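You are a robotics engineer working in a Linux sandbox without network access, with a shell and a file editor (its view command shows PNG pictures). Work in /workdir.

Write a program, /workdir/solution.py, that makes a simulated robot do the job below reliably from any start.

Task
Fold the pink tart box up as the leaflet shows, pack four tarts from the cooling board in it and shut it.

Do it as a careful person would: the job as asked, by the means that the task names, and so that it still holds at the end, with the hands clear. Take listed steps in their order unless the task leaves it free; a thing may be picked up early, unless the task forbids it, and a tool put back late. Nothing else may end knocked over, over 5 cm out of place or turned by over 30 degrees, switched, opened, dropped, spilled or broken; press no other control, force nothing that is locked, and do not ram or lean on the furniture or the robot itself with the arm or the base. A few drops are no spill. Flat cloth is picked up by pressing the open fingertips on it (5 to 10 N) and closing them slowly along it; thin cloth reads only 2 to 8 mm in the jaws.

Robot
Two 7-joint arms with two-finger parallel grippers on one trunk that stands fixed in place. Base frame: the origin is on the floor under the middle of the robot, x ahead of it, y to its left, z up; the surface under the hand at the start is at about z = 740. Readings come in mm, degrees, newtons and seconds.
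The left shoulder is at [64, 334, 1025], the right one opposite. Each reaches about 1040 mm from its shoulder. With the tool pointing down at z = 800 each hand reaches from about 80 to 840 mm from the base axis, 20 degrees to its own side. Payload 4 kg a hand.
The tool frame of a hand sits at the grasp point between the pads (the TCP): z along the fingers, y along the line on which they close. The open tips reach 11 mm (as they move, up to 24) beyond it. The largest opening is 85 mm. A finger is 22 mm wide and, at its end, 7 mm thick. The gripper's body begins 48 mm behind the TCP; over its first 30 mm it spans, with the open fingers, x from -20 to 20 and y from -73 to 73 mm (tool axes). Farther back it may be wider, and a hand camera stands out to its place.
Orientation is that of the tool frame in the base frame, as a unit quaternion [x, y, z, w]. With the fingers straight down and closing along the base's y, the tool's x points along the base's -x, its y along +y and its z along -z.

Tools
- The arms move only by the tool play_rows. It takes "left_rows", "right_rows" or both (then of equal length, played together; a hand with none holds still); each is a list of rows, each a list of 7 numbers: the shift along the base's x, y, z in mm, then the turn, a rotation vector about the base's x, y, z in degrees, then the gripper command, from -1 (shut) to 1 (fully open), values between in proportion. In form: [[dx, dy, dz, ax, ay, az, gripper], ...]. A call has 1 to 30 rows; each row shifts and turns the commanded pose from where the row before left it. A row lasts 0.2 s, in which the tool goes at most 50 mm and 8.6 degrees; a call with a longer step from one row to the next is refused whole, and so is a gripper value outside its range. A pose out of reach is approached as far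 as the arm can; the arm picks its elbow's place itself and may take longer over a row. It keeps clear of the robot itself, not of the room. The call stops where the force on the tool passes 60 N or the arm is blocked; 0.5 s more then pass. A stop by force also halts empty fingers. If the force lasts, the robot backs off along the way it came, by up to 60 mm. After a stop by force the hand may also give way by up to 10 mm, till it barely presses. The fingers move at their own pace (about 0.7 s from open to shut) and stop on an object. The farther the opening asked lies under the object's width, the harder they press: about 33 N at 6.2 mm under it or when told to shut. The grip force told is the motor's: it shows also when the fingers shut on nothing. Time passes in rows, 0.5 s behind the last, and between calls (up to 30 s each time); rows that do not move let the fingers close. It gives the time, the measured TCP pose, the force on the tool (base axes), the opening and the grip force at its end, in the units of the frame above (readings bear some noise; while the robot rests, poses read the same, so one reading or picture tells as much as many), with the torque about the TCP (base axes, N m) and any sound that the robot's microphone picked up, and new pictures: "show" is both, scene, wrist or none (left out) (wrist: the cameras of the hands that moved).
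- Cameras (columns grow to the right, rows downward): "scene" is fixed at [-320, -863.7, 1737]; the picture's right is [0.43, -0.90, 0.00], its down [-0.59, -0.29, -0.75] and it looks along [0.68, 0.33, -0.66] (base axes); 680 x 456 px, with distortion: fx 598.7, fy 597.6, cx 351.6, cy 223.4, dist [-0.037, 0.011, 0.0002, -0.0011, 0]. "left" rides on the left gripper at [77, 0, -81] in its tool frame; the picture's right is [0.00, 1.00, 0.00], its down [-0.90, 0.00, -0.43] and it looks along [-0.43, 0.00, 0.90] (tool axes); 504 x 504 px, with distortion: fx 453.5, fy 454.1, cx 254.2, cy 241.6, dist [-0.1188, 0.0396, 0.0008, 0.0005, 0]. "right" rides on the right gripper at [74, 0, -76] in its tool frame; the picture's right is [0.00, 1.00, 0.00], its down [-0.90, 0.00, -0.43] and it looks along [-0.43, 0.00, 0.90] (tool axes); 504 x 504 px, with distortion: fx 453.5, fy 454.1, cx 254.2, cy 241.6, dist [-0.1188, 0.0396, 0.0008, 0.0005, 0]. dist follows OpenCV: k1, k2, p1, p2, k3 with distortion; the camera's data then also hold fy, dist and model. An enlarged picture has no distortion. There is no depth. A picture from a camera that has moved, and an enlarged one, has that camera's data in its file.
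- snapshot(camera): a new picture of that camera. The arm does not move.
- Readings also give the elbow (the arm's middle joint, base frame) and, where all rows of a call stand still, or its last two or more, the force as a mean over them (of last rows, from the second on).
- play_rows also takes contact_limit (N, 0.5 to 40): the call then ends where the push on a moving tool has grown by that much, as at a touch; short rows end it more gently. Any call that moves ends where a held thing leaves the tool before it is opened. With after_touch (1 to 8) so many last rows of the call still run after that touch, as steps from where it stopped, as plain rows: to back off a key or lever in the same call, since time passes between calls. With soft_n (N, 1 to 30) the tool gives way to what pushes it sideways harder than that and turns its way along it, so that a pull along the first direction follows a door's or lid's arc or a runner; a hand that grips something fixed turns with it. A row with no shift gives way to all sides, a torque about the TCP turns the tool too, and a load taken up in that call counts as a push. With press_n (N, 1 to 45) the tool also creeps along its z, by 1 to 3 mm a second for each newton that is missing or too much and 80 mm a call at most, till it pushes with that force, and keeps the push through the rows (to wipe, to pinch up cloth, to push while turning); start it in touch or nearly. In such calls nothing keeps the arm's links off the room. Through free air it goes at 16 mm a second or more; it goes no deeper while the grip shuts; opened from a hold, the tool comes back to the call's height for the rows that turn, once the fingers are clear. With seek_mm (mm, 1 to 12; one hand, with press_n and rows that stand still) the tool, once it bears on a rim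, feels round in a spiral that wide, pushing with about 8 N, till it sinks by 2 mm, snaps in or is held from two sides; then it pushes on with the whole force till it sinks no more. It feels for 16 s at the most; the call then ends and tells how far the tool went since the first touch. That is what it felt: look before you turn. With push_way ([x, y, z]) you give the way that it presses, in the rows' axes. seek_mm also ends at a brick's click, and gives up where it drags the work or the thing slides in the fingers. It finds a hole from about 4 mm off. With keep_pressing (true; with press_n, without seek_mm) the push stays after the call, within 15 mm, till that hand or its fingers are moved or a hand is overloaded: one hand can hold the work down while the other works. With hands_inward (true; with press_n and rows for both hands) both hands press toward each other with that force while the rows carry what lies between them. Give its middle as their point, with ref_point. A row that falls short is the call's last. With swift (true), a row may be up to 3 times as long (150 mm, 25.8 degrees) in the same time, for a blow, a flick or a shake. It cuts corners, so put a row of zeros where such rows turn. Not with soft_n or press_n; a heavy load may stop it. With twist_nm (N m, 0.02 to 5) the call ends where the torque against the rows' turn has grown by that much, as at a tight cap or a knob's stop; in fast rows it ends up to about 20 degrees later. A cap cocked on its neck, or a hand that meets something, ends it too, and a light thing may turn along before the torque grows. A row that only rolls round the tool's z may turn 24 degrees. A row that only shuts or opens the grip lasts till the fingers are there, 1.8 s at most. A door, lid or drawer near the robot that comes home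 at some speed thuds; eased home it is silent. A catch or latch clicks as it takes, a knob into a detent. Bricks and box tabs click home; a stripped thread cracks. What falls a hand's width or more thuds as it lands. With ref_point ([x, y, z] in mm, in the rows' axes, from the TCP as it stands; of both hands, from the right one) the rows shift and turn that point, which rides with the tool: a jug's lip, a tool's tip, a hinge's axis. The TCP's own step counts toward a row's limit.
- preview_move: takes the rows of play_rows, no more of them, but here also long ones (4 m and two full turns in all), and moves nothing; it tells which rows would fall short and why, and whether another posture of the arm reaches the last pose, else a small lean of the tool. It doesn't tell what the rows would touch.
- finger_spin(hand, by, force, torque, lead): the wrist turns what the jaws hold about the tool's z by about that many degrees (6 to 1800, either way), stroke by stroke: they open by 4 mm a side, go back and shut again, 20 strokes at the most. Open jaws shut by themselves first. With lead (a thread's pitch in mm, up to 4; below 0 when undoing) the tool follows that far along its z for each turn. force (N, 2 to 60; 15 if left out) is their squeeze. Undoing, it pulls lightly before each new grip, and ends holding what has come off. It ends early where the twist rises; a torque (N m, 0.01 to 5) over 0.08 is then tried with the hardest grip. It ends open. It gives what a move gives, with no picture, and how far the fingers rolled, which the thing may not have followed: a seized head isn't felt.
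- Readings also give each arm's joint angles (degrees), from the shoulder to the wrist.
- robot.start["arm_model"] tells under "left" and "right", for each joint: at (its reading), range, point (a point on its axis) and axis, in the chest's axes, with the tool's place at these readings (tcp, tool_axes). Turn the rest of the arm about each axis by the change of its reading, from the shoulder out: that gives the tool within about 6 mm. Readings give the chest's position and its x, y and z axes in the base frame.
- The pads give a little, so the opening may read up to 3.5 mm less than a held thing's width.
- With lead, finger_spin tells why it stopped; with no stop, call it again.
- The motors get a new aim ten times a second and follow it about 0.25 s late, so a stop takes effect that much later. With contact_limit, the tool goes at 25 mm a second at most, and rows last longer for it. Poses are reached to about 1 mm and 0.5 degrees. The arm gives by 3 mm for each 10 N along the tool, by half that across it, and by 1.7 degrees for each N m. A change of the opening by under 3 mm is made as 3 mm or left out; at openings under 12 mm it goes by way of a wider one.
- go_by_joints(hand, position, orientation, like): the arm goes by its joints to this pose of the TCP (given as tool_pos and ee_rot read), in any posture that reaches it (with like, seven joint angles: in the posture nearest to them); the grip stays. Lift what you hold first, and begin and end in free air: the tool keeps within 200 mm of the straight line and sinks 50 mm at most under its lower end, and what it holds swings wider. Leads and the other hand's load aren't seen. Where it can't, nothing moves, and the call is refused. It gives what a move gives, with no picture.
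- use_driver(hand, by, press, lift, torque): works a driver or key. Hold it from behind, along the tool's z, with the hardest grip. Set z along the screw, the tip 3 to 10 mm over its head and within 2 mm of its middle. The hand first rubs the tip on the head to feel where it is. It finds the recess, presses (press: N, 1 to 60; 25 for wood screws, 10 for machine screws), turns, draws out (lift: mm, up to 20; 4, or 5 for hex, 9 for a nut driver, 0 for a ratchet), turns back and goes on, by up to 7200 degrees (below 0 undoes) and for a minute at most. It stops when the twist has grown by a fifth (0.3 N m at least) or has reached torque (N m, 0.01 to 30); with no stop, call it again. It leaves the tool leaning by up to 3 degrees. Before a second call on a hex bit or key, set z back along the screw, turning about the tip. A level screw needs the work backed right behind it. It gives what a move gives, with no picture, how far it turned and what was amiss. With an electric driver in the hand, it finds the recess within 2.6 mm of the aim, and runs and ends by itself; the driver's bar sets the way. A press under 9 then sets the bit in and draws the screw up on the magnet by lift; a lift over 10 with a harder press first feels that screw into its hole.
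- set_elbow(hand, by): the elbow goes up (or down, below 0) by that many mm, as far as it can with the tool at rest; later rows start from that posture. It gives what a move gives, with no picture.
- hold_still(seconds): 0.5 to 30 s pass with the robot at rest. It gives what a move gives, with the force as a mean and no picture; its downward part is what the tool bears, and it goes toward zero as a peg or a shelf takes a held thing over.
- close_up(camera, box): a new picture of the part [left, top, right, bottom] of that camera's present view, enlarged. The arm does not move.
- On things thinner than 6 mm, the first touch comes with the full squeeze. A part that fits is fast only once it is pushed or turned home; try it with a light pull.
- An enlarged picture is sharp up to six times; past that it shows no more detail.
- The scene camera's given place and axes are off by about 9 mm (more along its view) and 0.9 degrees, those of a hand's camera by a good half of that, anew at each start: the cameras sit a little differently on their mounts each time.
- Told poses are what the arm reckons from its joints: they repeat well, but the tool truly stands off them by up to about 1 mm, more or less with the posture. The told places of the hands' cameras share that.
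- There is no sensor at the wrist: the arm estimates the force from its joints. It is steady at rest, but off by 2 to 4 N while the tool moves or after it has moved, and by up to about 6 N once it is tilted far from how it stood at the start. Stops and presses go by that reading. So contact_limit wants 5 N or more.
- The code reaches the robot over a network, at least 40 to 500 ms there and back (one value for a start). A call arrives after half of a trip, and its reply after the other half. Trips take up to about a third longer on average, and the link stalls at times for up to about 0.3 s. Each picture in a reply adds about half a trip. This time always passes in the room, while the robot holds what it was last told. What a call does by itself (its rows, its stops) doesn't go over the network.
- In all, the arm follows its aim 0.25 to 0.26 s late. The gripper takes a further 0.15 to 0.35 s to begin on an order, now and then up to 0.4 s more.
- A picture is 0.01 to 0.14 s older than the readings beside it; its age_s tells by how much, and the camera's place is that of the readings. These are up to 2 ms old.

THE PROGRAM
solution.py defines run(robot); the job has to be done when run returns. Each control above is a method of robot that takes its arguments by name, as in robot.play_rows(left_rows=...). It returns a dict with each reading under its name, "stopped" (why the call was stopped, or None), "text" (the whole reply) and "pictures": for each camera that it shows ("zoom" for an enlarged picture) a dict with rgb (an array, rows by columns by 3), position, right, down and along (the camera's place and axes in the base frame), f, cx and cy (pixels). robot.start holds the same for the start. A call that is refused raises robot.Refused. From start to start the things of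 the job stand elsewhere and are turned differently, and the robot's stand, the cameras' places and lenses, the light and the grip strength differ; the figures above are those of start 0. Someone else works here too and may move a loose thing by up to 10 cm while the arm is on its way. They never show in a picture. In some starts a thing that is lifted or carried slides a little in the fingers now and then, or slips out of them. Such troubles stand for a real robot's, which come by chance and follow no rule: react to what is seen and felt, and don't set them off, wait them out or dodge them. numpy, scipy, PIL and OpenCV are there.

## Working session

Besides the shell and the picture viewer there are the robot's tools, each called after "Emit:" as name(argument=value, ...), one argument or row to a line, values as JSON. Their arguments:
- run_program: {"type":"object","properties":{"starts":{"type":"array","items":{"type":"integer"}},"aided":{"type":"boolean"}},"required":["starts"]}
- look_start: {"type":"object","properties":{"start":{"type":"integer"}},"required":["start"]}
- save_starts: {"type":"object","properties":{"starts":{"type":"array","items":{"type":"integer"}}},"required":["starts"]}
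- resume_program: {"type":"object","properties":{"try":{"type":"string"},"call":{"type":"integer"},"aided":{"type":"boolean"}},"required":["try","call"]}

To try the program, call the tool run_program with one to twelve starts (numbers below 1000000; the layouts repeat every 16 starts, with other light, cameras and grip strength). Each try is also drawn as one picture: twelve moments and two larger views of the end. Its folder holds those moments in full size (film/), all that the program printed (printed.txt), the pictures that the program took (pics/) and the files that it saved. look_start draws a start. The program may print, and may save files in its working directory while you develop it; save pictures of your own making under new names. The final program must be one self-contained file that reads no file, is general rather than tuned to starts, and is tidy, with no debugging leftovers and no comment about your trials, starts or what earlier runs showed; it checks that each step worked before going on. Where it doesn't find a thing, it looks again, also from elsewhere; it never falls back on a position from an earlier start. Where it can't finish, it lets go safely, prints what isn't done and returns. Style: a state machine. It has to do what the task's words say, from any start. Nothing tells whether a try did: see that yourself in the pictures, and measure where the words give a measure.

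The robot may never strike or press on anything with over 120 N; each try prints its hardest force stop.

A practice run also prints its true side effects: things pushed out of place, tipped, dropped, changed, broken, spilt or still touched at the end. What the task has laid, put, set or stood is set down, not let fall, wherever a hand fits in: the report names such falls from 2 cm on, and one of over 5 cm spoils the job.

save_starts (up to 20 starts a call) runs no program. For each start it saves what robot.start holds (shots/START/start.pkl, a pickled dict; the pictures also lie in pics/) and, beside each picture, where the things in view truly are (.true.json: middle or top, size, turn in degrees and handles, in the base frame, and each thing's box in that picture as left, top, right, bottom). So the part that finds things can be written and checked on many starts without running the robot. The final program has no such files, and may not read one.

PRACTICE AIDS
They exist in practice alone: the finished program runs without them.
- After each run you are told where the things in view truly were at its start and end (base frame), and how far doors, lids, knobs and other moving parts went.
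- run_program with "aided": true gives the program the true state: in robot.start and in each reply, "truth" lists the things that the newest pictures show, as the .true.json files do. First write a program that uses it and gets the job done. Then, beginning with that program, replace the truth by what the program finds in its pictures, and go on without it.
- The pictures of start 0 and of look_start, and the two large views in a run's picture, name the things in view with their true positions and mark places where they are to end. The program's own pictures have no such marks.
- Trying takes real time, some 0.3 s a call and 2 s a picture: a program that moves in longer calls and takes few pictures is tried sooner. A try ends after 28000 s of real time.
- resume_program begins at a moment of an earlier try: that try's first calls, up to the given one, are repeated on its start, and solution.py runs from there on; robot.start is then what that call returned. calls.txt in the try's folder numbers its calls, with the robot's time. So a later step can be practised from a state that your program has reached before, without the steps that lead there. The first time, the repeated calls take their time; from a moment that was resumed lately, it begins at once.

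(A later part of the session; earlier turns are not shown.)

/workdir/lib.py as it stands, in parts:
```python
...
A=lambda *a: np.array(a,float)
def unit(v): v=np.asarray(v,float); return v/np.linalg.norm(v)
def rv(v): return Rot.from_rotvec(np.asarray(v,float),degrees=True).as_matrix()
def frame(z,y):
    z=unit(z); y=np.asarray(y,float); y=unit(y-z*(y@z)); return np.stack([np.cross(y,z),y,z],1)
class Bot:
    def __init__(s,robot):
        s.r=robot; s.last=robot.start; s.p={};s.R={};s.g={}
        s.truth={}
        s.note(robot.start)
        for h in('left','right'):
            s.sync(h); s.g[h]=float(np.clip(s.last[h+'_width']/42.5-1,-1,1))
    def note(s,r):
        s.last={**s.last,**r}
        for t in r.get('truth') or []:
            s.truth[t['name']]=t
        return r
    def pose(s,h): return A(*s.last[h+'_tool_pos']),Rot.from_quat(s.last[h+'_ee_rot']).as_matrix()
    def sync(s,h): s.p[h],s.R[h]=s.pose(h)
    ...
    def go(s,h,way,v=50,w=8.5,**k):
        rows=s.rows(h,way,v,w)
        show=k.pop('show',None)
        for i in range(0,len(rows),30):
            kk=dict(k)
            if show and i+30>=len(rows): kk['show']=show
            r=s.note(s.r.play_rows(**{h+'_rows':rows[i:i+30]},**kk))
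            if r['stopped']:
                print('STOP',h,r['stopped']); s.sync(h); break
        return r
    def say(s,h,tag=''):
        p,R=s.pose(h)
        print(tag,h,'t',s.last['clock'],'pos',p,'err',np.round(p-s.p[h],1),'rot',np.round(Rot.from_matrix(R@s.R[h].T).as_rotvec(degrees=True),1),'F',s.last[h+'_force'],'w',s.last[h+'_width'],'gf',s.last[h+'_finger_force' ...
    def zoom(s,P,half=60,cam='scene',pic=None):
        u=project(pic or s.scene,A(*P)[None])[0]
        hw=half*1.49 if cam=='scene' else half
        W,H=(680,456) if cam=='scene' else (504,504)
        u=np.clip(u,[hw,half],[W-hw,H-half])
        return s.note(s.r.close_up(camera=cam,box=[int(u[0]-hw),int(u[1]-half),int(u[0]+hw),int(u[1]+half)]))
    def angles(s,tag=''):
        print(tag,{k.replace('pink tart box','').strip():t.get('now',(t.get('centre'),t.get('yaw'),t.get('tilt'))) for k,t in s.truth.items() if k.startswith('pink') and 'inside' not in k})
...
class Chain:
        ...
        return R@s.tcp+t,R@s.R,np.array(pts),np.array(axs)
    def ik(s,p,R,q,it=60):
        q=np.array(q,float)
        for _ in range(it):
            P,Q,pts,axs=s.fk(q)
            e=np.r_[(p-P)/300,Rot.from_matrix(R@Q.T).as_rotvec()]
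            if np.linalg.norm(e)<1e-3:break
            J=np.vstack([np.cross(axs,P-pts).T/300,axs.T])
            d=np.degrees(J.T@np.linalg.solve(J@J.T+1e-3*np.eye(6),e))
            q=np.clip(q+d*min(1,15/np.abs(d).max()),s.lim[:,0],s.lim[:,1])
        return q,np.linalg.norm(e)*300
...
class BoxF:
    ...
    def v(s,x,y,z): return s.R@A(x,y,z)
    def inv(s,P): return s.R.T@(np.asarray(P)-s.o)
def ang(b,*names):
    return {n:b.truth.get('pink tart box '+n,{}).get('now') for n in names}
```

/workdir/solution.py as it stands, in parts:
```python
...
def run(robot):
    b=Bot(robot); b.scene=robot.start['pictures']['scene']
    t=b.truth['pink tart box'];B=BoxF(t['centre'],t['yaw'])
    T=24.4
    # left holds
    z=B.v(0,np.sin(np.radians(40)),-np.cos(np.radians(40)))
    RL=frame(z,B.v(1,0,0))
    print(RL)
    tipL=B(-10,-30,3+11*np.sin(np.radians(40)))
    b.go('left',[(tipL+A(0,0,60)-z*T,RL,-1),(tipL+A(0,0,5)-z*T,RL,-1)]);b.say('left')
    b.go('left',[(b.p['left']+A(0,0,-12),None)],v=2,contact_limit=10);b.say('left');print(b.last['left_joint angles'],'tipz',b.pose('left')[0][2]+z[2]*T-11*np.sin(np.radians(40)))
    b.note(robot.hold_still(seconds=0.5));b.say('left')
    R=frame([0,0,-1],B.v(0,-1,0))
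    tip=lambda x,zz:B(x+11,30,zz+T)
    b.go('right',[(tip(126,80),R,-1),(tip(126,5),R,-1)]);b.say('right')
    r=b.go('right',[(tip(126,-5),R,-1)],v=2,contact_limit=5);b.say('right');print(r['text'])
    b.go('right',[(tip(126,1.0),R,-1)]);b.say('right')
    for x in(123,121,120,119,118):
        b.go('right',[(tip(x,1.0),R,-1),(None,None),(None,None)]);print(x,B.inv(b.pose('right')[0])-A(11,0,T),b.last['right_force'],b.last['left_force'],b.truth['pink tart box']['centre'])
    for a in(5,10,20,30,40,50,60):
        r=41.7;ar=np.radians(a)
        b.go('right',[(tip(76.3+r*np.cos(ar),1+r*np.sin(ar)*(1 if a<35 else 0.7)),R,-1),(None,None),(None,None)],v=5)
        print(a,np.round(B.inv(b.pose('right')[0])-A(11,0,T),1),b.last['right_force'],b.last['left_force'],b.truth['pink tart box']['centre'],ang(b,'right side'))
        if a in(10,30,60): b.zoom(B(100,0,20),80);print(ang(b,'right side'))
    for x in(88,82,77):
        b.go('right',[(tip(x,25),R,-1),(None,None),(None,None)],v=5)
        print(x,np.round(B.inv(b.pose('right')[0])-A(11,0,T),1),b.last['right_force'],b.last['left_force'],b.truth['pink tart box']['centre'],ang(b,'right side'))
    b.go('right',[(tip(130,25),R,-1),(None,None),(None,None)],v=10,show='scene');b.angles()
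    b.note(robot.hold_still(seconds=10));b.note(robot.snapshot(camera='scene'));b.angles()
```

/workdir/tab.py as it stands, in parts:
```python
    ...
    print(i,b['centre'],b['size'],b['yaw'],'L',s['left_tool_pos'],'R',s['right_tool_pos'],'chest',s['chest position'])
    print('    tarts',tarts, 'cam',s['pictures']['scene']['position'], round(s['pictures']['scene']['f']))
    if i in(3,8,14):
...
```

```bash
cd /workdir; python3 - <<'E'
s=open('lib.py').read()
s=s.replace("""            if r['stopped']:
                print('STOP',h,r['stopped']); s.sync(h); break
        return r
""","""            short=[f'{a}: {v}' for a,v in r.items() if 'reach' in a or 'short' in a]
            if short: print('SHORT',short,r[h+'_joint angles']); s.sync(h); break
            if r['stopped']:
                if 'as much as was asked' not in r['stopped']: print('STOP',h,r['stopped'])
                s.sync(h); break
        return r
    def turn_way(s,h,p,R,g=None):
        p0,R0=s.p[h],s.R[h];ch=s.chain[h]
        ax=np.cross(R0[:,2],R[:,2]);n=np.linalg.norm(ax)
        swing=ax/n*np.degrees(np.arctan2(n,R0[:,2]@R[:,2])) if n>1e-6 else np.zeros(3)
        tw=Rot.from_matrix((rv(swing)@R0).T@R).as_rotvec(degrees=True)[2]
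        best=None
        for t in (tw,tw-360*np.sign(tw)):
            n=int(max(abs(t)/8,np.linalg.norm(swing)/8,np.hypot(t,np.linalg.norm(swing))/8.3,np.linalg.norm(p-p0)/45))+1
            way=[(p0+(p-p0)*k/n,rv(swing*k/n)@R0@rv([0,0,t*k/n]),g) for k in range(1,n+1)]
            q=A(*s.last[h+'_joint angles']);lim=ch.lim[6].copy();ch.lim[6]=[-999,999]
            for P,Q,_ in way[::-3][::-1]: q,e=ch.ik(P,Q,q,8,free7=True)
            ch.lim[6]=lim
            cost=max(0,abs(q[6])-165)*10+abs(t)*0.1
            if best is None or cost<best[0]:best=(cost,way,q)
            if cost<18:break
        return best[1]
    def travel(s,h,p,R,g=None,**k):
        return s.go(h,s.turn_way(h,np.asarray(p,float),R,g),**k)
""")
s=s.replace("s.truth={}\n","s.truth={}\n        s.chain={h:Chain(robot.start if 'arm_model' in robot.start else MODEL(),h) for h in('left','right')}\n")
s=s.replace("def ik(s,p,R,q,it=60):","def ik(s,p,R,q,it=60,free7=False):")
s=s.replace("d=np.degrees(J.T@np.linalg.solve(J@J.T+1e-3*np.eye(6),e))","W=A(1,1,0.1,1,1,1,10);d=np.degrees(W*(J.T@np.linalg.solve((J*W)@J.T+1e-3*np.eye(6),e)))")
s+='''
def MODEL():
    import pickle;return pickle.load(open('/workdir/shots/0/start.pkl','rb'))
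'''
open('lib.py','w').write(s)
s=open('solution.py').read()
s=s.replace("RL=frame(z,B.v(1,0,0))\n    print(RL)","RL=frame(z,B.v(1,0,0))")
s=s.replace("b.go('left',[(tipL+A(0,0,60)-z*T,RL,-1),(tipL+A(0,0,5)-z*T,RL,-1)]);","b.travel('left',tipL+A(0,0,100)-z*T,RL,-1);b.go('left',[(tipL+A(0,0,5)-z*T,RL,-1)]);")
s=s.replace("b.go('right',[(tip(126,80),R,-1),(tip(126,5),R,-1)])","b.travel('right',tip(126,80),R,-1);b.go('right',[(tip(126,5),R,-1)])").replace(";print(r['text'])","")
s=s.replace("(123,121,120,119,118)","(122,120,119,118)")
open('solution.py','w').write(s)
E
```

```text
(no output)
```

Emit:
run_program(
  starts=[15],
  aided=true,
)

```text
start 15: the program ran to its end; ended at 62 s after 29 calls; force stops 0; side effects: tart box is still touched; picture: runs/009_start15/film.png
truly, at the start (base frame, mm): pink tart box middle [663.0, 34.0, 741.0], turned -178.0 degrees; tart middle [734.0, 330.0, 759.0], turned 117.0 degrees; pink tart box inside top [663.0, 32.0, 743.0], turned -178.0 degrees; tart middle [570.0, 358.0, 759.0], turned -169.0 degrees; tart middle [815.0, 316.0, 759.0], turned 80.0 degrees; tart middle [652.0, 344.0, 759.0], turned 154.0 degrees; pink tart box right back ear middle [569.0, -73.0, 741.0], turned to 0.0 degrees (shut 90.0, open 0.0); spindle cap middle [450.0, 590.0, 748.0], turned 0.0 degrees; pink tart box right side middle [565.0, 30.0, 741.0], turned to 0.0 degrees (shut 90.0, open 0.0); juice strainer middle [370.0, 585.0, 753.0], turned 0.0 degrees; pink tart box right lid wing middle [583.0, -174.0, 741.0], turned to 0.0 degrees (shut 90.0, open 0.0); pink tart box right front ear middle [560.0, 135.0, 741.0], turned to -0.0 degrees (shut 90.0, open 0.0); cooling board middle [692.0, 337.0, 745.0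], turned 80.0 degrees; press spindle middle [370.0, 700.0, 782.0], turned 0.0 degrees; pink tart box back wall middle [667.0, -69.0, 741.0], turned to -0.0 degrees (shut 90.0, open 0.0); spindle holder middle [370.0, 700.0, 762.0], turned 0.0 degrees
truly, at the end (base frame, mm): pink tart box middle [665.0, 34.0, 741.0], turned -178.0 degrees; tart middle [734.0, 330.0, 759.0], turned 117.0 degrees; pink tart box inside top [665.0, 32.0, 743.0], turned -178.0 degrees; tart middle [570.0, 358.0, 759.0], turned -169.0 degrees; tart middle [815.0, 316.0, 759.0], turned 80.0 degrees; tart middle [652.0, 344.0, 759.0], turned 154.0 degrees; pink tart box front wall middle [661.0, 137.0, 741.0], turned to 0.0 degrees (shut 90.0, open 0.0); pink tart box right side middle [567.0, 30.0, 742.0], turned to 0.0 degrees (shut 90.0, open 0.0); pink tart box wall top middle [660.0, 162.0, 741.0], turned to -0.0 degrees (shut 90.0, open 0.0); pink tart box right back ear middle [572.0, -73.0, 742.0], turned to 0.0 degrees (shut 90.0, open 0.0); pink tart box left side middle [763.0, 38.0, 741.0], turned to 0.0 degrees (shut 90.0, open 0.0); pink tart box inner wall middle [659.0, 186.0, 741.0], turned to -0.0 degrees (shut 90.0, open 0.0); pink tart box left front ear middle [759.0, 143.0, 742.0], turned to 0.0 degrees (shut 90.0, open 0.0); pink tart box right front ear middle [563.0, 135.0, 742.0], turned to -0.0 degrees (shut 90.0, open 0.0); pink tart box back wall middle [670.0, -69.0, 741.0], turned to 0.0 degrees (shut 90.0, open 0.0); pink tart box left back ear middle [767.0, -65.0, 742.0], turned to 0.0 degrees (shut 90.0, open 0.0)
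truly, parts that move: pink tart box right back ear turns from 90 (shut) to 0 (open) degrees: 0 at the start, 0 to 0 on the way, 0 at the end; pink tart box right side turns from 90 (shut) to 0 (open) degrees: 0 at the start, 0 to 0 on the way, 0 at the end; pink tart box right lid wing turns from 90 (shut) to 0 (open) degrees: 0 at the start, 0 to 0 on the way, 0 at the end; pink tart box right front ear turns from 90 (shut) to 0 (open) degrees: -0 at the start, -0 to -0 on the way, -0 at the end; pink tart box back wall turns from 90 (shut) to 0 (open) degrees: -0 at the start, -0 to -0 on the way, 0 at the end; pink tart box front wall turns from 90 (shut) to 0 (open) degrees: -0 at the start, -0 to -0 on the way, 0 at the end; pink tart box wall top turns from 90 (shut) to 0 (open) degrees: 0 at the start, 0 to 0 on the way, -0 at the end; pink tart box inner wall turns from 90 (shut) to 0 (open) degrees: 0 at the start, 0 to 0 on the way, -0 at the end
 -20.1, 68.7, -30.3, 47.9, 105.4] tipz 741.9378518813451
 left t 14.0 pos [670.8  78.9 767.7] err [-0.6 -1.1  5.9] rot [-0.3  0.2 -0.2] F [-3.0, 1.2, 8.3] w 0.0 gf 14.0
 right t 18.1 pos [ 5.273e+02 -4.000e-01  7.701e+02] err [0.2 0.4 0.7] rot [-0.   0.2 -0.3] F [0.3, 1.0, 0.5] w 0.0 gf 19.7
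 right t 20.2 pos [ 5.265e+02 -5.000e-01  7.639e+02] err [0. 0. 0.] rot [0. 0. 0.] F [-0.9, 0.2, 0.2] w 0.0 gf 19.3
 right t 21.4 pos [527.5  -1.  764.9] err [ 0.4 -0.2 -0.5] rot [-0.2 -0.2  0.2] F [0.0, 0.5, -0.4] w 0.0 gf 19.1
122 [121.73782527  30.2859661    0.7       ] [-1.0, 0.7, -2.0] [-1.1, 0.2, 2.9] [663.0, 34.0, 741.0]
120 [119.73206372  30.15588692   0.7       ] [-0.6, 0.3, -0.5] [-1.1, 0.2, 2.9] [663.0, 34.0, 741.0]
119 [118.32244671  29.90492897   0.7       ] [-1.2, -0.2, -1.5] [-0.7, 0.3, 2.9] [664.0, 34.0, 741.0]
118 [117.33352573  30.23964572   0.7       ] [-0.4, -0.1, -1.4] [-1.3, 0.6, 2.7] [665.0, 34.0, 741.0]
5 [117.3  30.2   4.5] [0.2, 0.1, -0.7] [-1.5, 0.5, 2.5] [665.0, 34.0, 741.0] {'right side': 0.0}
10 [116.3  29.9   8. ] [0.6, 0.4, -1.0] [-1.4, 0.4, 2.6] [665.0, 34.0, 741.0] {'right side': 0.0}
{'right side': 0.0}
20 [115.1  30.4  14.7] [1.2, 0.4, -0.7] [-1.3, 0.4, 2.5] [665.0, 34.0, 741.0] {'right side': 0.0}
30 [112.1  29.8  21.8] [-0.5, 1.3, -1.9] [-1.2, 0.6, 2.6] [665.0, 34.0, 741.0] {'right side': 0.0}
{'right side': 0.0}
40 [107.4  29.8  19.6] [-0.3, 0.3, -0.4] [-1.2, 0.6, 2.6] [665.0, 34.0, 741.0] {'right side': 0.0}
50 [102.7  30.6  23.1] [-0.1, 0.1, -0.8] [-1.2, 0.6, 2.6] [665.0, 34.0, 741.0] {'right side': 0.0}
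60 [96.6 29.7 25.8] [-1.0, -0.5, -1.4] [-1.2, 0.7, 2.6] [665.0, 34.0, 741.0] {'right side': 0.0}
{'right side': 0.0}
88 [87.4 29.6 24.9] [-0.9, 0.5, -0.1] [-1.2, 0.6, 2.6] [665.0, 34.0, 741.0] {'right side': 0.0}
82 [81.4 30.2 24.6] [-0.1, 1.3, -1.5] [-1.2, 0.6, 2.6] [665.0, 34.0, 741.0] {'right side': 0.0}
77 [76.7 30.2 24.7] [-0.2, 0.1, -0.8] [-1.2, 0.7, 2.6] [665.0, 34.0, 741.0] {'right side': 0.0}
 {'': ([665.0, 34.0, 741.0], -178.0, 0), 'right back ear': 0.0, 'right side': 0.0, 'right lid wing': 0.0, 'right front ear': 0.0, 'back wall': 0.0, 'front wall': 0.0, 'wall top': -0.0, 'inner wall': -0.0, 'left front ear': 0.0, 'left side': 0.0, 'left back ear': 0.0}
 {'': ([665.0, 34.0, 741.0], -178.0, 0), 'right back ear': 0.0, 'right side': 0.0, 'right lid wing': 0.0, 'right front ear': -0.0, 'back wall': 0.0, 'front wall': 0.0, 'wall top': -0.0, 'inner wall': -0.0, 'left front ear': 0.0, 'left side': 0.0, 'left back ear': 0.0}
```

```bash
cd /workdir; head -8 runs/009_start15/printed.txt | cut -c1-250
```

```text
 left t 10.2 pos [671.2  79.2 774.9] err [-0.2 -0.8  1.1] rot [-0.2  0.3 -0.2] F [-0.5, 0.0, 0.8] w 0.0 gf 19.6
 left t 12.6 pos [670.7  78.9 767.7] err [-0.7 -1.1  5.9] rot [-0.3  0.2 -0.2] F [-3.0, 1.2, 8.2] w 0.0 gf 14.7
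[-4.8, 65.2, -20.1, 68.7, -30.3, 47.9, 105.4] tipz 741.9378518813451
 left t 14.0 pos [670.8  78.9 767.7] err [-0.6 -1.1  5.9] rot [-0.3  0.2 -0.2] F [-3.0, 1.2, 8.3] w 0.0 gf 14.0
 right t 18.1 pos [ 5.273e+02 -4.000e-01  7.701e+02] err [0.2 0.4 0.7] rot [-0.   0.2 -0.3] F [0.3, 1.0, 0.5] w 0.0 gf 19.7
 right t 20.2 pos [ 5.265e+02 -5.000e-01  7.639e+02] err [0. 0. 0.] rot [0. 0. 0.] F [-0.9, 0.2, 0.2] w 0.0 gf 19.3
 right t 21.4 pos [527.5  -1.  764.9] err [ 0.4 -0.2 -0.5] rot [-0.2 -0.2  0.2] F [0.0, 0.5, -0.4] w 0.0 gf 19.1
122 [121.73782527  30.2859661    0.7       ] [-1.0, 0.7, -2.0] [-1.1, 0.2, 2.9] [663.0, 34.0, 741.0]
```

```bash
cd /workdir; python3 - <<'E'
s=open('solution.py').read()
s=s.replace("b.go('left',[(b.p['left']+A(0,0,-12),None)],v=2,contact_limit=10)","r=b.go('left',[(None,None)]*6,press_n=20,keep_pressing=True,push_way=[0,0,-1]);print(r['text'][-300:])")
s=s.replace("    r=b.go('right',[(tip(126,-5),R,-1)],v=2,contact_limit=5);b.say('right')\n","")
s=s.replace("(122,120,119,118)","(121,119.5,118.5)")
open('solution.py','w').write(s)
E
```

```text
(no output)
```

Emit:
run_program(
  starts=[15],
  aided=true,
)

```text
start 15: the program ran to its end; ended at 58 s after 27 calls; force stops 0; side effects: tart box is still touched; picture: runs/010_start15/film.png
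truly, at the start (base frame, mm): pink tart box middle [663.0, 34.0, 741.0], turned -178.0 degrees; tart middle [734.0, 330.0, 759.0], turned 117.0 degrees; pink tart box inside top [663.0, 32.0, 743.0], turned -178.0 degrees; tart middle [570.0, 358.0, 759.0], turned -169.0 degrees; tart middle [815.0, 316.0, 759.0], turned 80.0 degrees; tart middle [652.0, 344.0, 759.0], turned 154.0 degrees; pink tart box right back ear middle [569.0, -73.0, 741.0], turned to 0.0 degrees (shut 90.0, open 0.0); spindle cap middle [450.0, 590.0, 748.0], turned 0.0 degrees; pink tart box right side middle [565.0, 30.0, 741.0], turned to 0.0 degrees (shut 90.0, open 0.0); juice strainer middle [370.0, 585.0, 753.0], turned 0.0 degrees; pink tart box right lid wing middle [583.0, -174.0, 741.0], turned to 0.0 degrees (shut 90.0, open 0.0); pink tart box right front ear middle [560.0, 135.0, 741.0], turned to -0.0 degrees (shut 90.0, open 0.0); cooling board middle [692.0, 337.0, 745.0], turned 80.0 degrees; press spindle middle [370.0, 700.0, 782.0], turned 0.0 degrees; pink tart box back wall middle [667.0, -69.0, 741.0], turned to -0.0 degrees (shut 90.0, open 0.0); spindle holder middle [370.0, 700.0, 762.0], turned 0.0 degrees
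truly, at the end (base frame, mm): pink tart box middle [664.0, 33.0, 741.0], turned -178.0 degrees; tart middle [734.0, 330.0, 759.0], turned 117.0 degrees; pink tart box inside top [664.0, 31.0, 743.0], turned -178.0 degrees; tart middle [570.0, 358.0, 759.0], turned -169.0 degrees; tart middle [815.0, 316.0, 759.0], turned 80.0 degrees; tart middle [652.0, 344.0, 759.0], turned 154.0 degrees; pink tart box front wall middle [660.0, 136.0, 741.0], turned to 0.0 degrees (shut 90.0, open 0.0); pink tart box right side middle [566.0, 29.0, 741.0], turned to 0.0 degrees (shut 90.0, open 0.0); pink tart box wall top middle [659.0, 161.0, 742.0], turned to -0.0 degrees (shut 90.0, open 0.0); pink tart box right back ear middle [571.0, -74.0, 741.0], turned to 0.0 degrees (shut 90.0, open 0.0); pink tart box left side middle [763.0, 37.0, 741.0], turned to 0.0 degrees (shut 90.0, open 0.0); pink tart box left front ear middle [758.0, 142.0, 742.0], turned to 0.0 degrees (shut 90.0, open 0.0); pink tart box inner wall middle [658.0, 185.0, 742.0], turned to -0.0 degrees (shut 90.0, open 0.0); pink tart box right front ear middle [562.0, 134.0, 742.0], turned to 0.0 degrees (shut 90.0, open 0.0); pink tart box back wall middle [669.0, -70.0, 741.0], turned to 0.0 degrees (shut 90.0, open 0.0); pink tart box left back ear middle [766.0, -66.0, 741.0], turned to 0.0 degrees (shut 90.0, open 0.0)
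truly, parts that move: pink tart box right back ear turns from 90 (shut) to 0 (open) degrees: 0 at the start, 0 to 0 on the way, 0 at the end; pink tart box right side turns from 90 (shut) to 0 (open) degrees: 0 at the start, 0 to 0 on the way, 0 at the end; pink tart box right lid wing turns from 90 (shut) to 0 (open) degrees: 0 at the start, 0 to 0 on the way, 0 at the end; pink tart box right front ear turns from 90 (shut) to 0 (open) degrees: -0 at the start, -0 to -0 on the way, 0 at the end; pink tart box back wall turns from 90 (shut) to 0 (open) degrees: -0 at the start, -0 to -0 on the way, 0 at the end; pink tart box front wall turns from 90 (shut) to 0 (open) degrees: -0 at the start, -0 to -0 on the way, 0 at the end; pink tart box wall top turns from 90 (shut) to 0 (open) degrees: 0 at the start, 0 to 0 on the way, -0 at the end; pink tart box inner wall turns from 90 (shut) to 0 (open) degrees: 0 at the start, 0 to 0 on the way, -0 at the end
: [[1.0, 0.0, 0.0005], [0.0, 1.0, 0.0], [-0.0005, 0.0, 1.0]]
 left t 12.3 pos [671.5  79.  767.6] err [ 0.1 -1.  -6.2] rot [-0.6 -0.1 -0.3] F [-6.8, 4.2, 19.7] w 0.0 gf 14.5
[-5.0, 65.4, -20.3, 68.6, -30.4, 47.8, 105.9] tipz 741.837851881345
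 left t 13.8 pos [671.5  78.9 767.6] err [ 0.1 -1.1 -6.2] rot [-0.6  0.  -0.3] F [-6.7, 4.1, 19.6] w 0.0 gf 13.7
 right t 18.1 pos [5.273e+02 2.000e-01 7.698e+02] err [0.2 1.  0.4] rot [-0.   0.1 -0.1] F [0.3, 0.5, -0.3] w 0.0 gf 19.3
 right t 19.2 pos [ 5.263e+02 -2.000e-01  7.653e+02] err [-0.8  0.6 -0.1] rot [-0.   0.1 -0.1] F [0.7, 0.5, -0.6] w 0.0 gf 19.3
121 [121.93072354  30.07910803   0.5       ] [0.1, 0.4, -1.8] [-5.1, 3.3, 19.0] [664.0, 33.0, 741.0]
119.5 [119.8250229   29.95251881   1.        ] [0.4, 0.6, -1.2] [-5.1, 3.3, 19.0] [664.0, 33.0, 741.0]
118.5 [1.18911611e+02 2.95841720e+01 1.00000000e-01] [1.2, 0.0, -1.7] [-4.9, 3.2, 19.0] [664.0, 33.0, 741.0]
5 [118.5  29.9   4.4] [1.5, 0.5, -1.3] [-4.8, 3.2, 18.9] [664.0, 33.0, 741.0] {'right side': 0.0}
10 [117.8  29.6   8.1] [1.0, 0.4, -0.3] [-4.8, 3.1, 18.9] [664.0, 33.0, 741.0] {'right side': 0.0}
{'right side': 0.0}
20 [116.3  29.7  14.7] [0.1, 1.5, -1.2] [-4.7, 3.0, 18.8] [664.0, 33.0, 741.0] {'right side': 0.0}
30 [113.   30.1  22.1] [-0.9, 0.6, -0.1] [-4.5, 3.0, 18.8] [664.0, 33.0, 741.0] {'right side': 0.0}
{'right side': 0.0}
40 [109.   30.1  19.8] [-0.9, -0.2, -0.3] [-4.4, 3.0, 18.7] [664.0, 33.0, 741.0] {'right side': 0.0}
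50 [103.8  29.9  23.1] [0.1, 0.2, -1.1] [-4.3, 3.0, 18.7] [664.0, 33.0, 741.0] {'right side': 0.0}
60 [97.8 29.8 26.1] [-0.1, -0.5, -0.7] [-4.3, 2.9, 18.7] [664.0, 33.0, 741.0] {'right side': 0.0}
{'right side': 0.0}
88 [88.8 29.3 25.2] [-2.1, -0.5, -1.2] [-4.2, 2.8, 18.7] [664.0, 33.0, 741.0] {'right side': 0.0}
82 [82.2 30.2 24.9] [-0.7, 0.8, -1.1] [-4.1, 2.8, 18.7] [664.0, 33.0, 741.0] {'right side': 0.0}
77 [77.5 29.5 24.9] [-0.1, 0.6, -1.0] [-4.2, 2.9, 19.8] [664.0, 33.0, 741.0] {'right side': 0.0}
 {'': ([664.0, 33.0, 741.0], -178.0, 0), 'right back ear': 0.0, 'right side': 0.0, 'right lid wing': 0.0, 'right front ear': 0.0, 'back wall': 0.0, 'front wall': 0.0, 'wall top': -0.0, 'inner wall': -0.0, 'left front ear': 0.0, 'left side': 0.0, 'left back ear': 0.0}
 {'': ([664.0, 33.0, 741.0], -178.0, 0), 'right back ear': 0.0, 'right side': 0.0, 'right lid wing': 0.0, 'right front ear': 0.0, 'back wall': 0.0, 'front wall': 0.0, 'wall top': -0.0, 'inner wall': -0.0, 'left front ear': 0.0, 'left side': 0.0, 'left back ear': 0.0}
```

```bash
cd /workdir; head -12 runs/010_start15/printed.txt | cut -c1-250
```

```text
 left t 10.1 pos [670.9  79.4 775.1] err [-0.5 -0.6  1.3] rot [-0.3  0.1 -0.1] F [-0.6, 0.0, 0.7] w 0.0 gf 19.6
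85.2
right_finger_force: 0.1
right_joint angles: [36.0, 17.6, -8.6, 90.0, 2.8, 72.6, 135.0]
right_elbow: [166.0, -260.0, 1426.0]
left joints allow a turn about the tool's z of: [120.0, -300.0]
chest position: [-0.5, -0.0, 1024.8]
chest axes: [[1.0, 0.0, 0.0005], [0.0, 1.0, 0.0], [-0.0005, 0.0, 1.0]]
 left t 12.3 pos [671.5  79.  767.6] err [ 0.1 -1.  -6.2] rot [-0.6 -0.1 -0.3] F [-6.8, 4.2, 19.7] w 0.0 gf 14.5
[-5.0, 65.4, -20.3, 68.6, -30.4, 47.8, 105.9] tipz 741.837851881345
 left t 13.8 pos [671.5  78.9 767.6] err [ 0.1 -1.1 -6.2] rot [-0.6  0.  -0.3] F [-6.7, 4.1, 19.6] w 0.0 gf 13.7
 right t 18.1 pos [5.273e+02 2.000e-01 7.698e+02] err [0.2 1.  0.4] rot [-0.   0.1 -0.1] F [0.3, 0.5, -0.3] w 0.0 gf 19.3
```

```bash
cd /workdir; head -9 runs/010_start15/calls.txt; cat > solution.py <<'E'
import os,sys
sys.path.insert(0,'/workdir')
from lib import *
np.set_printoptions(precision=1,suppress=True)
def run(robot):
    b=Bot(robot); b.note(robot.snapshot(camera='scene')); b.scene=b.last['pictures']['scene']
    B=BoxF([664,33],-178)
    T=24.4
    R=frame([0,0,-1],B.v(0,-1,0))
    tip=lambda x,zz:B(x+11,30,zz+T)
    def rep(a): print(a,B.inv(b.pose('right')[0])-A(11,0,T),B.R.T@b.last['right_force'],B.R.T@b.last['left_force'],b.truth['pink tart box']['centre'],ang(b,'right side'))
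    for x in(121,119.5,118.5,117.5,116.5):
        b.go('right',[(tip(x,0.7),R,-1),(None,None),(None,None)]);rep(x)
    for a in(3,6,10,20,30,40,50,60):
        r=40.2;ar=np.radians(a)
        b.go('right',[(tip(76.3+r*np.cos(ar),0.7+r*np.sin(ar)),R,-1),(None,None),(None,None)],v=3);rep(a)
        if a in(10,30,): b.zoom(B(100,0,20),80);print(ang(b,'right side'))
    for x in(88,82,77):
        b.go('right',[(tip(x,25),R,-1),(None,None),(None,None)],v=5);rep(x)
    b.go('right',[(tip(130,25),R,-1),(None,None),(None,None)],v=10,show='scene');b.angles()
    b.note(robot.hold_still(seconds=5));b.note(robot.snapshot(camera='scene'));rep('')
E
```

```text
1 6.8 s play_rows
2 8.7 s play_rows
3 10.1 s play_rows
4 12.3 s play_rows
5 13.8 s hold_still
6 16.5 s play_rows
7 18.1 s play_rows
8 19.2 s play_rows
9 20.8 s play_rows
```

Emit:
resume_program(
  try="010_start15",
  call=8,
  aided=true,
)

```text
start 15: the program ran to its end; ended at 59 s after 22 calls; force stops 0; side effects: tart box is still touched; picture: runs/011_start15/film.png
truly, at the start (base frame, mm): pink tart box middle [663.0, 34.0, 741.0], turned -178.0 degrees; tart middle [734.0, 330.0, 759.0], turned 117.0 degrees; pink tart box inside top [663.0, 32.0, 743.0], turned -178.0 degrees; tart middle [570.0, 358.0, 759.0], turned -169.0 degrees; tart middle [815.0, 316.0, 759.0], turned 80.0 degrees; tart middle [652.0, 344.0, 759.0], turned 154.0 degrees; pink tart box right back ear middle [569.0, -73.0, 741.0], turned to 0.0 degrees (shut 90.0, open 0.0); spindle cap middle [450.0, 590.0, 748.0], turned 0.0 degrees; pink tart box right side middle [565.0, 30.0, 741.0], turned to 0.0 degrees (shut 90.0, open 0.0); juice strainer middle [370.0, 585.0, 753.0], turned 0.0 degrees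; pink tart box right lid wing middle [583.0, -174.0, 741.0], turned to 0.0 degrees (shut 90.0, open 0.0); pink tart box right front ear middle [560.0, 135.0, 741.0], turned to -0.0 degrees (shut 90.0, open 0.0); cooling board middle [692.0, 337.0, 745.0], turned 80.0 degrees; press spindle middle [370.0, 700.0, 782.0], turned 0.0 degrees; pink tart box back wall middle [667.0, -69.0, 741.0], turned to -0.0 degrees (shut 90.0, open 0.0); spindle holder middle [370.0, 700.0, 762.0], turned 0.0 degrees
truly, at the end (base frame, mm): pink tart box middle [666.0, 33.0, 741.0], turned -177.0 degrees; tart middle [734.0, 330.0, 759.0], turned 117.0 degrees; pink tart box inside top [666.0, 31.0, 743.0], turned -177.0 degrees; tart middle [570.0, 358.0, 759.0], turned -169.0 degrees; tart middle [815.0, 316.0, 759.0], turned 80.0 degrees; tart middle [652.0, 344.0, 759.0], turned 154.0 degrees; pink tart box front wall middle [661.0, 136.0, 741.0], turned to 0.0 degrees (shut 90.0, open 0.0); pink tart box right side middle [567.0, 28.0, 742.0], turned to 1.3 degrees (shut 90.0, open 0.0); pink tart box wall top middle [660.0, 161.0, 742.0], turned to -0.0 degrees (shut 90.0, open 0.0); pink tart box right back ear middle [572.0, -74.0, 742.0], turned to 0.0 degrees (shut 90.0, open 0.0); pink tart box left side middle [764.0, 37.0, 741.0], turned to 0.0 degrees (shut 90.0, open 0.0); pink tart box left front ear middle [759.0, 142.0, 742.0], turned to 0.0 degrees (shut 90.0, open 0.0); pink tart box inner wall middle [659.0, 185.0, 742.0], turned to -0.0 degrees (shut 90.0, open 0.0); pink tart box right front ear middle [563.0, 134.0, 742.0], turned to 0.0 degrees (shut 90.0, open 0.0); pink tart box back wall middle [670.0, -70.0, 741.0], turned to 0.0 degrees (shut 90.0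, open 0.0); pink tart box left back ear middle [768.0, -65.0, 741.0], turned to 0.0 degrees (shut 90.0, open 0.0)
truly, parts that move: pink tart box right back ear turns from 90 (shut) to 0 (open) degrees: 0 at the start, 0 to 0 on the way, 0 at the end; pink tart box right side turns from 90 (shut) to 0 (open) degrees: 0 at the start, 0 to 1.5 on the way, 1.3 at the end; pink tart box right lid wing turns from 90 (shut) to 0 (open) degrees: 0 at the start, 0 to 0 on the way, 0 at the end; pink tart box right front ear turns from 90 (shut) to 0 (open) degrees: -0 at the start, -0 to -0 on the way, 0 at the end; pink tart box back wall turns from 90 (shut) to 0 (open) degrees: -0 at the start, -0 to -0 on the way, 0 at the end; pink tart box front wall turns from 90 (shut) to 0 (open) degrees: -0 at the start, -0 to -0 on the way, 0 at the end; pink tart box wall top turns from 90 (shut) to 0 (open) degrees: 0 at the start, 0 to 0 on the way, -0 at the end; pink tart box inner wall turns from 90 (shut) to 0 (open) degrees: 0 at the start, 0 to 0 on the way, -0 at the end
121 [120.8  30.9   0.8] [-0.2 -0.7 -0.4] [ 4.9 -3.6 19. ] [664.0, 33.0, 741.0] {'right side': 0.0}
119.5 [119.7  30.4   0.2] [ 0.4 -0.9 -0.9] [ 4.9 -3.4 19. ] [664.0, 33.0, 741.0] {'right side': 0.0}
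118.5 [119.6  30.1   0.5] [ 2.5  0.  -0.4] [ 4.8 -3.3 18.9] [664.0, 33.0, 741.0] {'right side': 0.0}
117.5 [118.4  30.4   0.5] [ 3.5  0.3 -0.3] [ 4.  -2.8 19.3] [665.0, 33.0, 741.0] {'right side': 0.0}
116.5 [118.3  30.4   0.6] [ 4.3  0.  -0.2] [ 3.9 -2.8 19.4] [665.0, 33.0, 741.0] {'right side': 0.0}
3 [118.1  30.5   1.6] [ 3.7 -0.4 -1.5] [ 3.7 -2.7 19.4] [665.0, 33.0, 741.0] {'right side': 1.5}
6 [115.8  30.4   5.1] [ 0.9 -0.7  0.6] [ 3.5 -2.5 19.3] [665.0, 33.0, 741.0] {'right side': 1.3}
10 [115.3  30.3   7.9] [ 0.6 -0.6 -2.3] [ 3.4 -2.4 19.3] [665.0, 33.0, 741.0] {'right side': 1.3}
{'right side': 1.3}
20 [113.9  30.5  14.5] [ 0.6 -1.1 -2.5] [ 3.2 -2.4 19.2] [665.0, 33.0, 741.0] {'right side': 1.3}
30 [110.8  30.3  20.7] [ 0.1  0.7 -1.1] [ 3.2 -2.4 19.3] [665.0, 33.0, 741.0] {'right side': 1.3}
{'right side': 1.3}
40 [106.9  30.2  26.5] [ 2.1 -0.2 -1.7] [ 3.2 -2.3 19.2] [665.0, 33.0, 741.0] {'right side': 1.3}
50 [102.2  30.7  31.7] [-0.6 -0.5 -0.3] [ 3.1 -2.3 19.2] [665.0, 33.0, 741.0] {'right side': 1.3}
60 [95.7 30.2 35.7] [ 0.2 -0.3  0.2] [ 3.1 -2.3 19.2] [665.0, 33.0, 741.0] {'right side': 1.3}
88 [88.  30.5 25.1] [ 0.1 -0.5 -0.5] [ 3.1 -2.4 19.2] [665.0, 33.0, 741.0] {'right side': 1.3}
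82 [82.  30.4 24.7] [ 0.9 -0.8  0.2] [ 3.  -2.3 19.1] [665.0, 33.0, 741.0] {'right side': 1.3}
77 [76.6 30.1 24.8] [ 0.8 -0.7 -0.3] [ 2.9 -2.3 19.1] [665.0, 33.0, 741.0] {'right side': 1.3}
 {'': ([665.0, 33.0, 741.0], -177.0, 0), 'right side': 1.3, 'front wall': 0.0, 'wall top': -0.0, 'right back ear': 0.0, 'left side': 0.0, 'left front ear': 0.0, 'inner wall': -0.0, 'right front ear': 0.0, 'back wall': 0.0, 'left back ear': 0.0}
 [129.5  30.2  25.1] [-0.5 -0.7 -1.1] [ 2.7 -2.1 19. ] [666.0, 33.0, 741.0] {'right side': 1.3}
```

```bash
cd /workdir; python3 - <<'E'
s=open('solution.py').read()
s=s.replace("(121,119.5,118.5,117.5,116.5)","(117,114,112)").replace("r=40.2","r=35.7").replace("0.7+r*np.sin(ar)","0.5+44*np.sin(ar)*(1 if a<35 else 0.8)").replace("tip(x,0.7)","tip(x,0.5)").replace("(3,6,10,20","(2,4,6,10,15,20")
open('solution.py','w').write(s)
E
```

```text
(no output)
```

Emit:
resume_program(
  try="010_start15",
  call=8,
  aided=true,
)

```text
start 15: the program ran to its end; ended at 59 s after 22 calls; force stops 0; side effects: tart box is still touched; picture: runs/012_start15/film.png
truly, at the start (base frame, mm): pink tart box middle [663.0, 34.0, 741.0], turned -178.0 degrees; tart middle [734.0, 330.0, 759.0], turned 117.0 degrees; pink tart box inside top [663.0, 32.0, 743.0], turned -178.0 degrees; tart middle [570.0, 358.0, 759.0], turned -169.0 degrees; tart middle [815.0, 316.0, 759.0], turned 80.0 degrees; tart middle [652.0, 344.0, 759.0], turned 154.0 degrees; pink tart box right back ear middle [569.0, -73.0, 741.0], turned to 0.0 degrees (shut 90.0, open 0.0); spindle cap middle [450.0, 590.0, 748.0], turned 0.0 degrees; pink tart box right side middle [565.0, 30.0, 741.0], turned to 0.0 degrees (shut 90.0, open 0.0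); juice strainer middle [370.0, 585.0, 753.0], turned 0.0 degrees; pink tart box right lid wing middle [583.0, -174.0, 741.0], turned to 0.0 degrees (shut 90.0, open 0.0); pink tart box right front ear middle [560.0, 135.0, 741.0], turned to -0.0 degrees (shut 90.0, open 0.0); cooling board middle [692.0, 337.0, 745.0], turned 80.0 degrees; press spindle middle [370.0, 700.0, 782.0], turned 0.0 degrees; pink tart box back wall middle [667.0, -69.0, 741.0], turned to -0.0 degrees (shut 90.0, open 0.0); spindle holder middle [370.0, 700.0, 762.0], turned 0.0 degrees
truly, at the end (base frame, mm): pink tart box middle [668.0, 33.0, 741.0], turned -177.0 degrees; pink tart box inside top [668.0, 31.0, 743.0], turned -177.0 degrees; tart middle [570.0, 358.0, 759.0], turned -169.0 degrees; tart middle [815.0, 316.0, 759.0], turned 80.0 degrees; tart middle [652.0, 344.0, 759.0], turned 154.0 degrees; pink tart box front wall middle [662.0, 136.0, 741.0], turned to 0.0 degrees (shut 90.0, open 0.0); pink tart box right side middle [570.0, 28.0, 742.0], turned to 0.6 degrees (shut 90.0, open 0.0); pink tart box wall top middle [661.0, 161.0, 742.0], turned to -0.0 degrees (shut 90.0, open 0.0); pink tart box right back ear middle [575.0, -75.0, 742.0], turned to 0.0 degrees (shut 90.0, open 0.0); pink tart box left side middle [766.0, 38.0, 742.0], turned to 0.1 degrees (shut 90.0, open 0.0); pink tart box left front ear middle [760.0, 143.0, 742.0], turned to 0.0 degrees (shut 90.0, open 0.0); pink tart box inner wall middle [660.0, 185.0, 742.0], turned to -0.0 degrees (shut 90.0, open 0.0); pink tart box right front ear middle [564.0, 133.0, 742.0], turned to 0.0 degrees (shut 90.0, open 0.0); pink tart box back wall middle [673.0, -70.0, 741.0], turned to 0.0 degrees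 (shut 90.0, open 0.0); pink tart box left back ear middle [771.0, -64.0, 742.0], turned to 0.0 degrees (shut 90.0, open 0.0); pink tart box right lid wing middle [590.0, -176.0, 742.0], turned to -0.0 degrees (shut 90.0, open 0.0)
truly, parts that move: pink tart box right back ear turns from 90 (shut) to 0 (open) degrees: 0 at the start, 0 to 0 on the way, 0 at the end; pink tart box right side turns from 90 (shut) to 0 (open) degrees: 0 at the start, 0 to 5.9 on the way, 0.6 at the end; pink tart box right lid wing turns from 90 (shut) to 0 (open) degrees: 0 at the start, 0 to 0 on the way, -0 at the end; pink tart box right front ear turns from 90 (shut) to 0 (open) degrees: -0 at the start, -0 to -0 on the way, 0 at the end; pink tart box back wall turns from 90 (shut) to 0 (open) degrees: -0 at the start, -0 to -0 on the way, 0 at the end; pink tart box front wall turns from 90 (shut) to 0 (open) degrees: 0 at the start, 0 to 0 on the way, 0 at the end; pink tart box wall top turns from 90 (shut) to 0 (open) degrees: -0 at the start, -0 to -0 on the way, -0 at the end; pink tart box left side turns from 90 (shut) to 0 (open) degrees: 0 at the start, 0 to 0.1 on the way, 0.1 at the end
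117 [118.6  30.4  -0. ] [ 2.6 -1.   0.7] [ 4.6 -2.9 19.8] [665.0, 33.0, 741.0] {'right side': 0.0}
114 [117.5  30.8  -0.2] [ 5.5 -1.   1.6] [ 2.4 -2.4 18.6] [666.0, 33.0, 741.0] {'right side': -0.0}
112 [115.8  31.3  -0.2] [6.6 0.4 2.8] [ 2.7 -2.6 19.9] [667.0, 33.0, 741.0] {'right side': -0.0}
2 [115.3  31.5  -0.1] [ 5.1  0.2 -0.6] [ 1.7 -1.9 19.6] [667.0, 33.0, 741.0] {'right side': 0.1}
4 [115.4  31.4   0.8] [ 4.9  0.1 -1.5] [ 1.6 -1.9 19.5] [667.0, 33.0, 741.0] {'right side': 1.1}
6 [115.2  31.6   2.1] [ 4.7  0.2 -1.6] [ 1.4 -1.8 19.5] [668.0, 33.0, 741.0] {'right side': 3.0}
10 [114.9  31.2   5.1] [ 4.7  0.9 -2.9] [ 1.4 -1.8 19.4] [668.0, 33.0, 741.0] {'right side': 5.9}
{'right side': 5.9}
15 [110.3  30.5  11.5] [-0.4 -0.3 -0.4] [ 1.4 -1.9 19.5] [668.0, 33.0, 741.0] {'right side': 0.6}
20 [109.5  30.3  15.1] [ 0.7 -1.1 -1.4] [ 1.3 -1.7 19.5] [668.0, 33.0, 741.0] {'right side': 0.6}
30 [106.9  29.9  22.1] [ 0.5  0.4 -0.3] [ 1.3 -1.6 19.6] [668.0, 33.0, 741.0] {'right side': 0.6}
{'right side': 0.6}
40 [103.3  30.2  22.8] [ 1.1 -0.1 -0.7] [ 1.2 -1.7 19.5] [668.0, 33.0, 741.0] {'right side': 0.6}
50 [98.7 30.6 26.7] [-0.3 -0.3 -0.6] [ 1.3 -1.6 19.5] [668.0, 33.0, 741.0] {'right side': 0.6}
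60 [93.3 30.1 30.9] [ 1.1 -1.   0.3] [ 1.3 -1.7 19.5] [668.0, 33.0, 741.0] {'right side': 0.6}
88 [87.4 29.9 24.6] [-0.1  0.7  0. ] [ 1.4 -1.8 19.5] [668.0, 33.0, 741.0] {'right side': 0.6}
82 [81.2 30.1 24.7] [ 0.6 -0.9 -0.6] [ 1.3 -1.7 19.5] [668.0, 33.0, 741.0] {'right side': 0.6}
77 [76.5 30.4 24.8] [ 0.9 -0.5 -0.2] [ 1.3 -1.6 19.5] [668.0, 33.0, 741.0] {'right side': 0.6}
 {'': ([668.0, 33.0, 741.0], -177.0, 0), 'right side': 0.6, 'front wall': 0.0, 'wall top': -0.0, 'right back ear': 0.0, 'left side': 0.1, 'left front ear': 0.0, 'inner wall': -0.0, 'back wall': 0.0, 'left back ear': 0.0, 'right lid wing': -0.0, 'lid': -0.0}
 [129.3  30.5  24.7] [-0.7  0.3 -1.5] [ 1.3 -1.6 19.5] [668.0, 33.0, 741.0] {'right side': 0.6}
```

```bash
cd /workdir
cat > solution.py <<'E'
import os,sys
sys.path.insert(0,'/workdir')
from lib import *
np.set_printoptions(precision=1,suppress=True)
def run(robot):
    b=Bot(robot); b.note(robot.snapshot(camera='scene')); b.scene=b.last['pictures']['scene']
    B=BoxF([664,33],-178)
    T=24.4
    b.go('left',[(b.p['left']+B.v(85,0,0),None),(None,None)],v=8,press_n=12,push_way=[0,0,-1]);b.say('left');b.angles()
    b.go('left',[(None,None)]*5,press_n=20,keep_pressing=True,push_way=[0,0,-1]);b.say('left')
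    t=b.truth['pink tart box'];B=BoxF(t['centre'],t['yaw'])
    # right: tool tilted, pointing to -X and down 30 deg
    z=B.v(-np.cos(np.radians(30)),0,-np.sin(np.radians(30)))
    z=unit(z+B.v(0,-0.4,0))
    R=frame(z,B.v(0,1,0))
    if R[2,0]<0: R=frame(z,B.v(0,-1,0))
    up=R[:,0]
    tip=lambda x,zz:B(x,30,zz)-z*T-up*11
    def rep(a): 
        p,Q=b.pose('right')
        print(a,B.inv(p+Q@A(11,0,T)),B.R.T@b.last['right_mean force'],B.R.T@b.last['left_force'],b.truth['pink tart box']['centre'],ang(b,'right side'))
    b.travel('right',tip(150,100),R,-1);b.go('right',[(tip(150,-10),R),(tip(112,-10),R),(None,None),(None,None)]);rep('');print(b.last['right_joint angles'])
    for a in(3,8,15,25,40,60,80,95):
        r=34;ar=np.radians(a)
        b.go('right',[(tip(76.3+r*np.cos(ar)+1.5*np.sin(ar),1.5+r*np.sin(ar)-1.5*np.cos(ar)),R,-1),(None,None),(None,None),(None,None)],v=4);rep(a)
        if a in(8,60,): b.zoom(B(100,0,20),100)
    for A0 in(95,115,135):
      for a in(A0,A0-10,A0-20,A0-30,A0-45,A0-60):
        r=34;ar=np.radians(a)
        b.go('right',[(tip(76.3+r*np.cos(ar)+1.5*np.sin(ar),1.5+r*np.sin(ar)-1.5*np.cos(ar)),R,-1),(None,None),(None,None),(None,None)],v=4);rep(a)
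      b.note(robot.hold_still(seconds=5));rep('5s')
    b.note(robot.hold_still(seconds=20));rep('25s');b.zoom(B(100,0,20),100)
E
```

```text
(no output)
```

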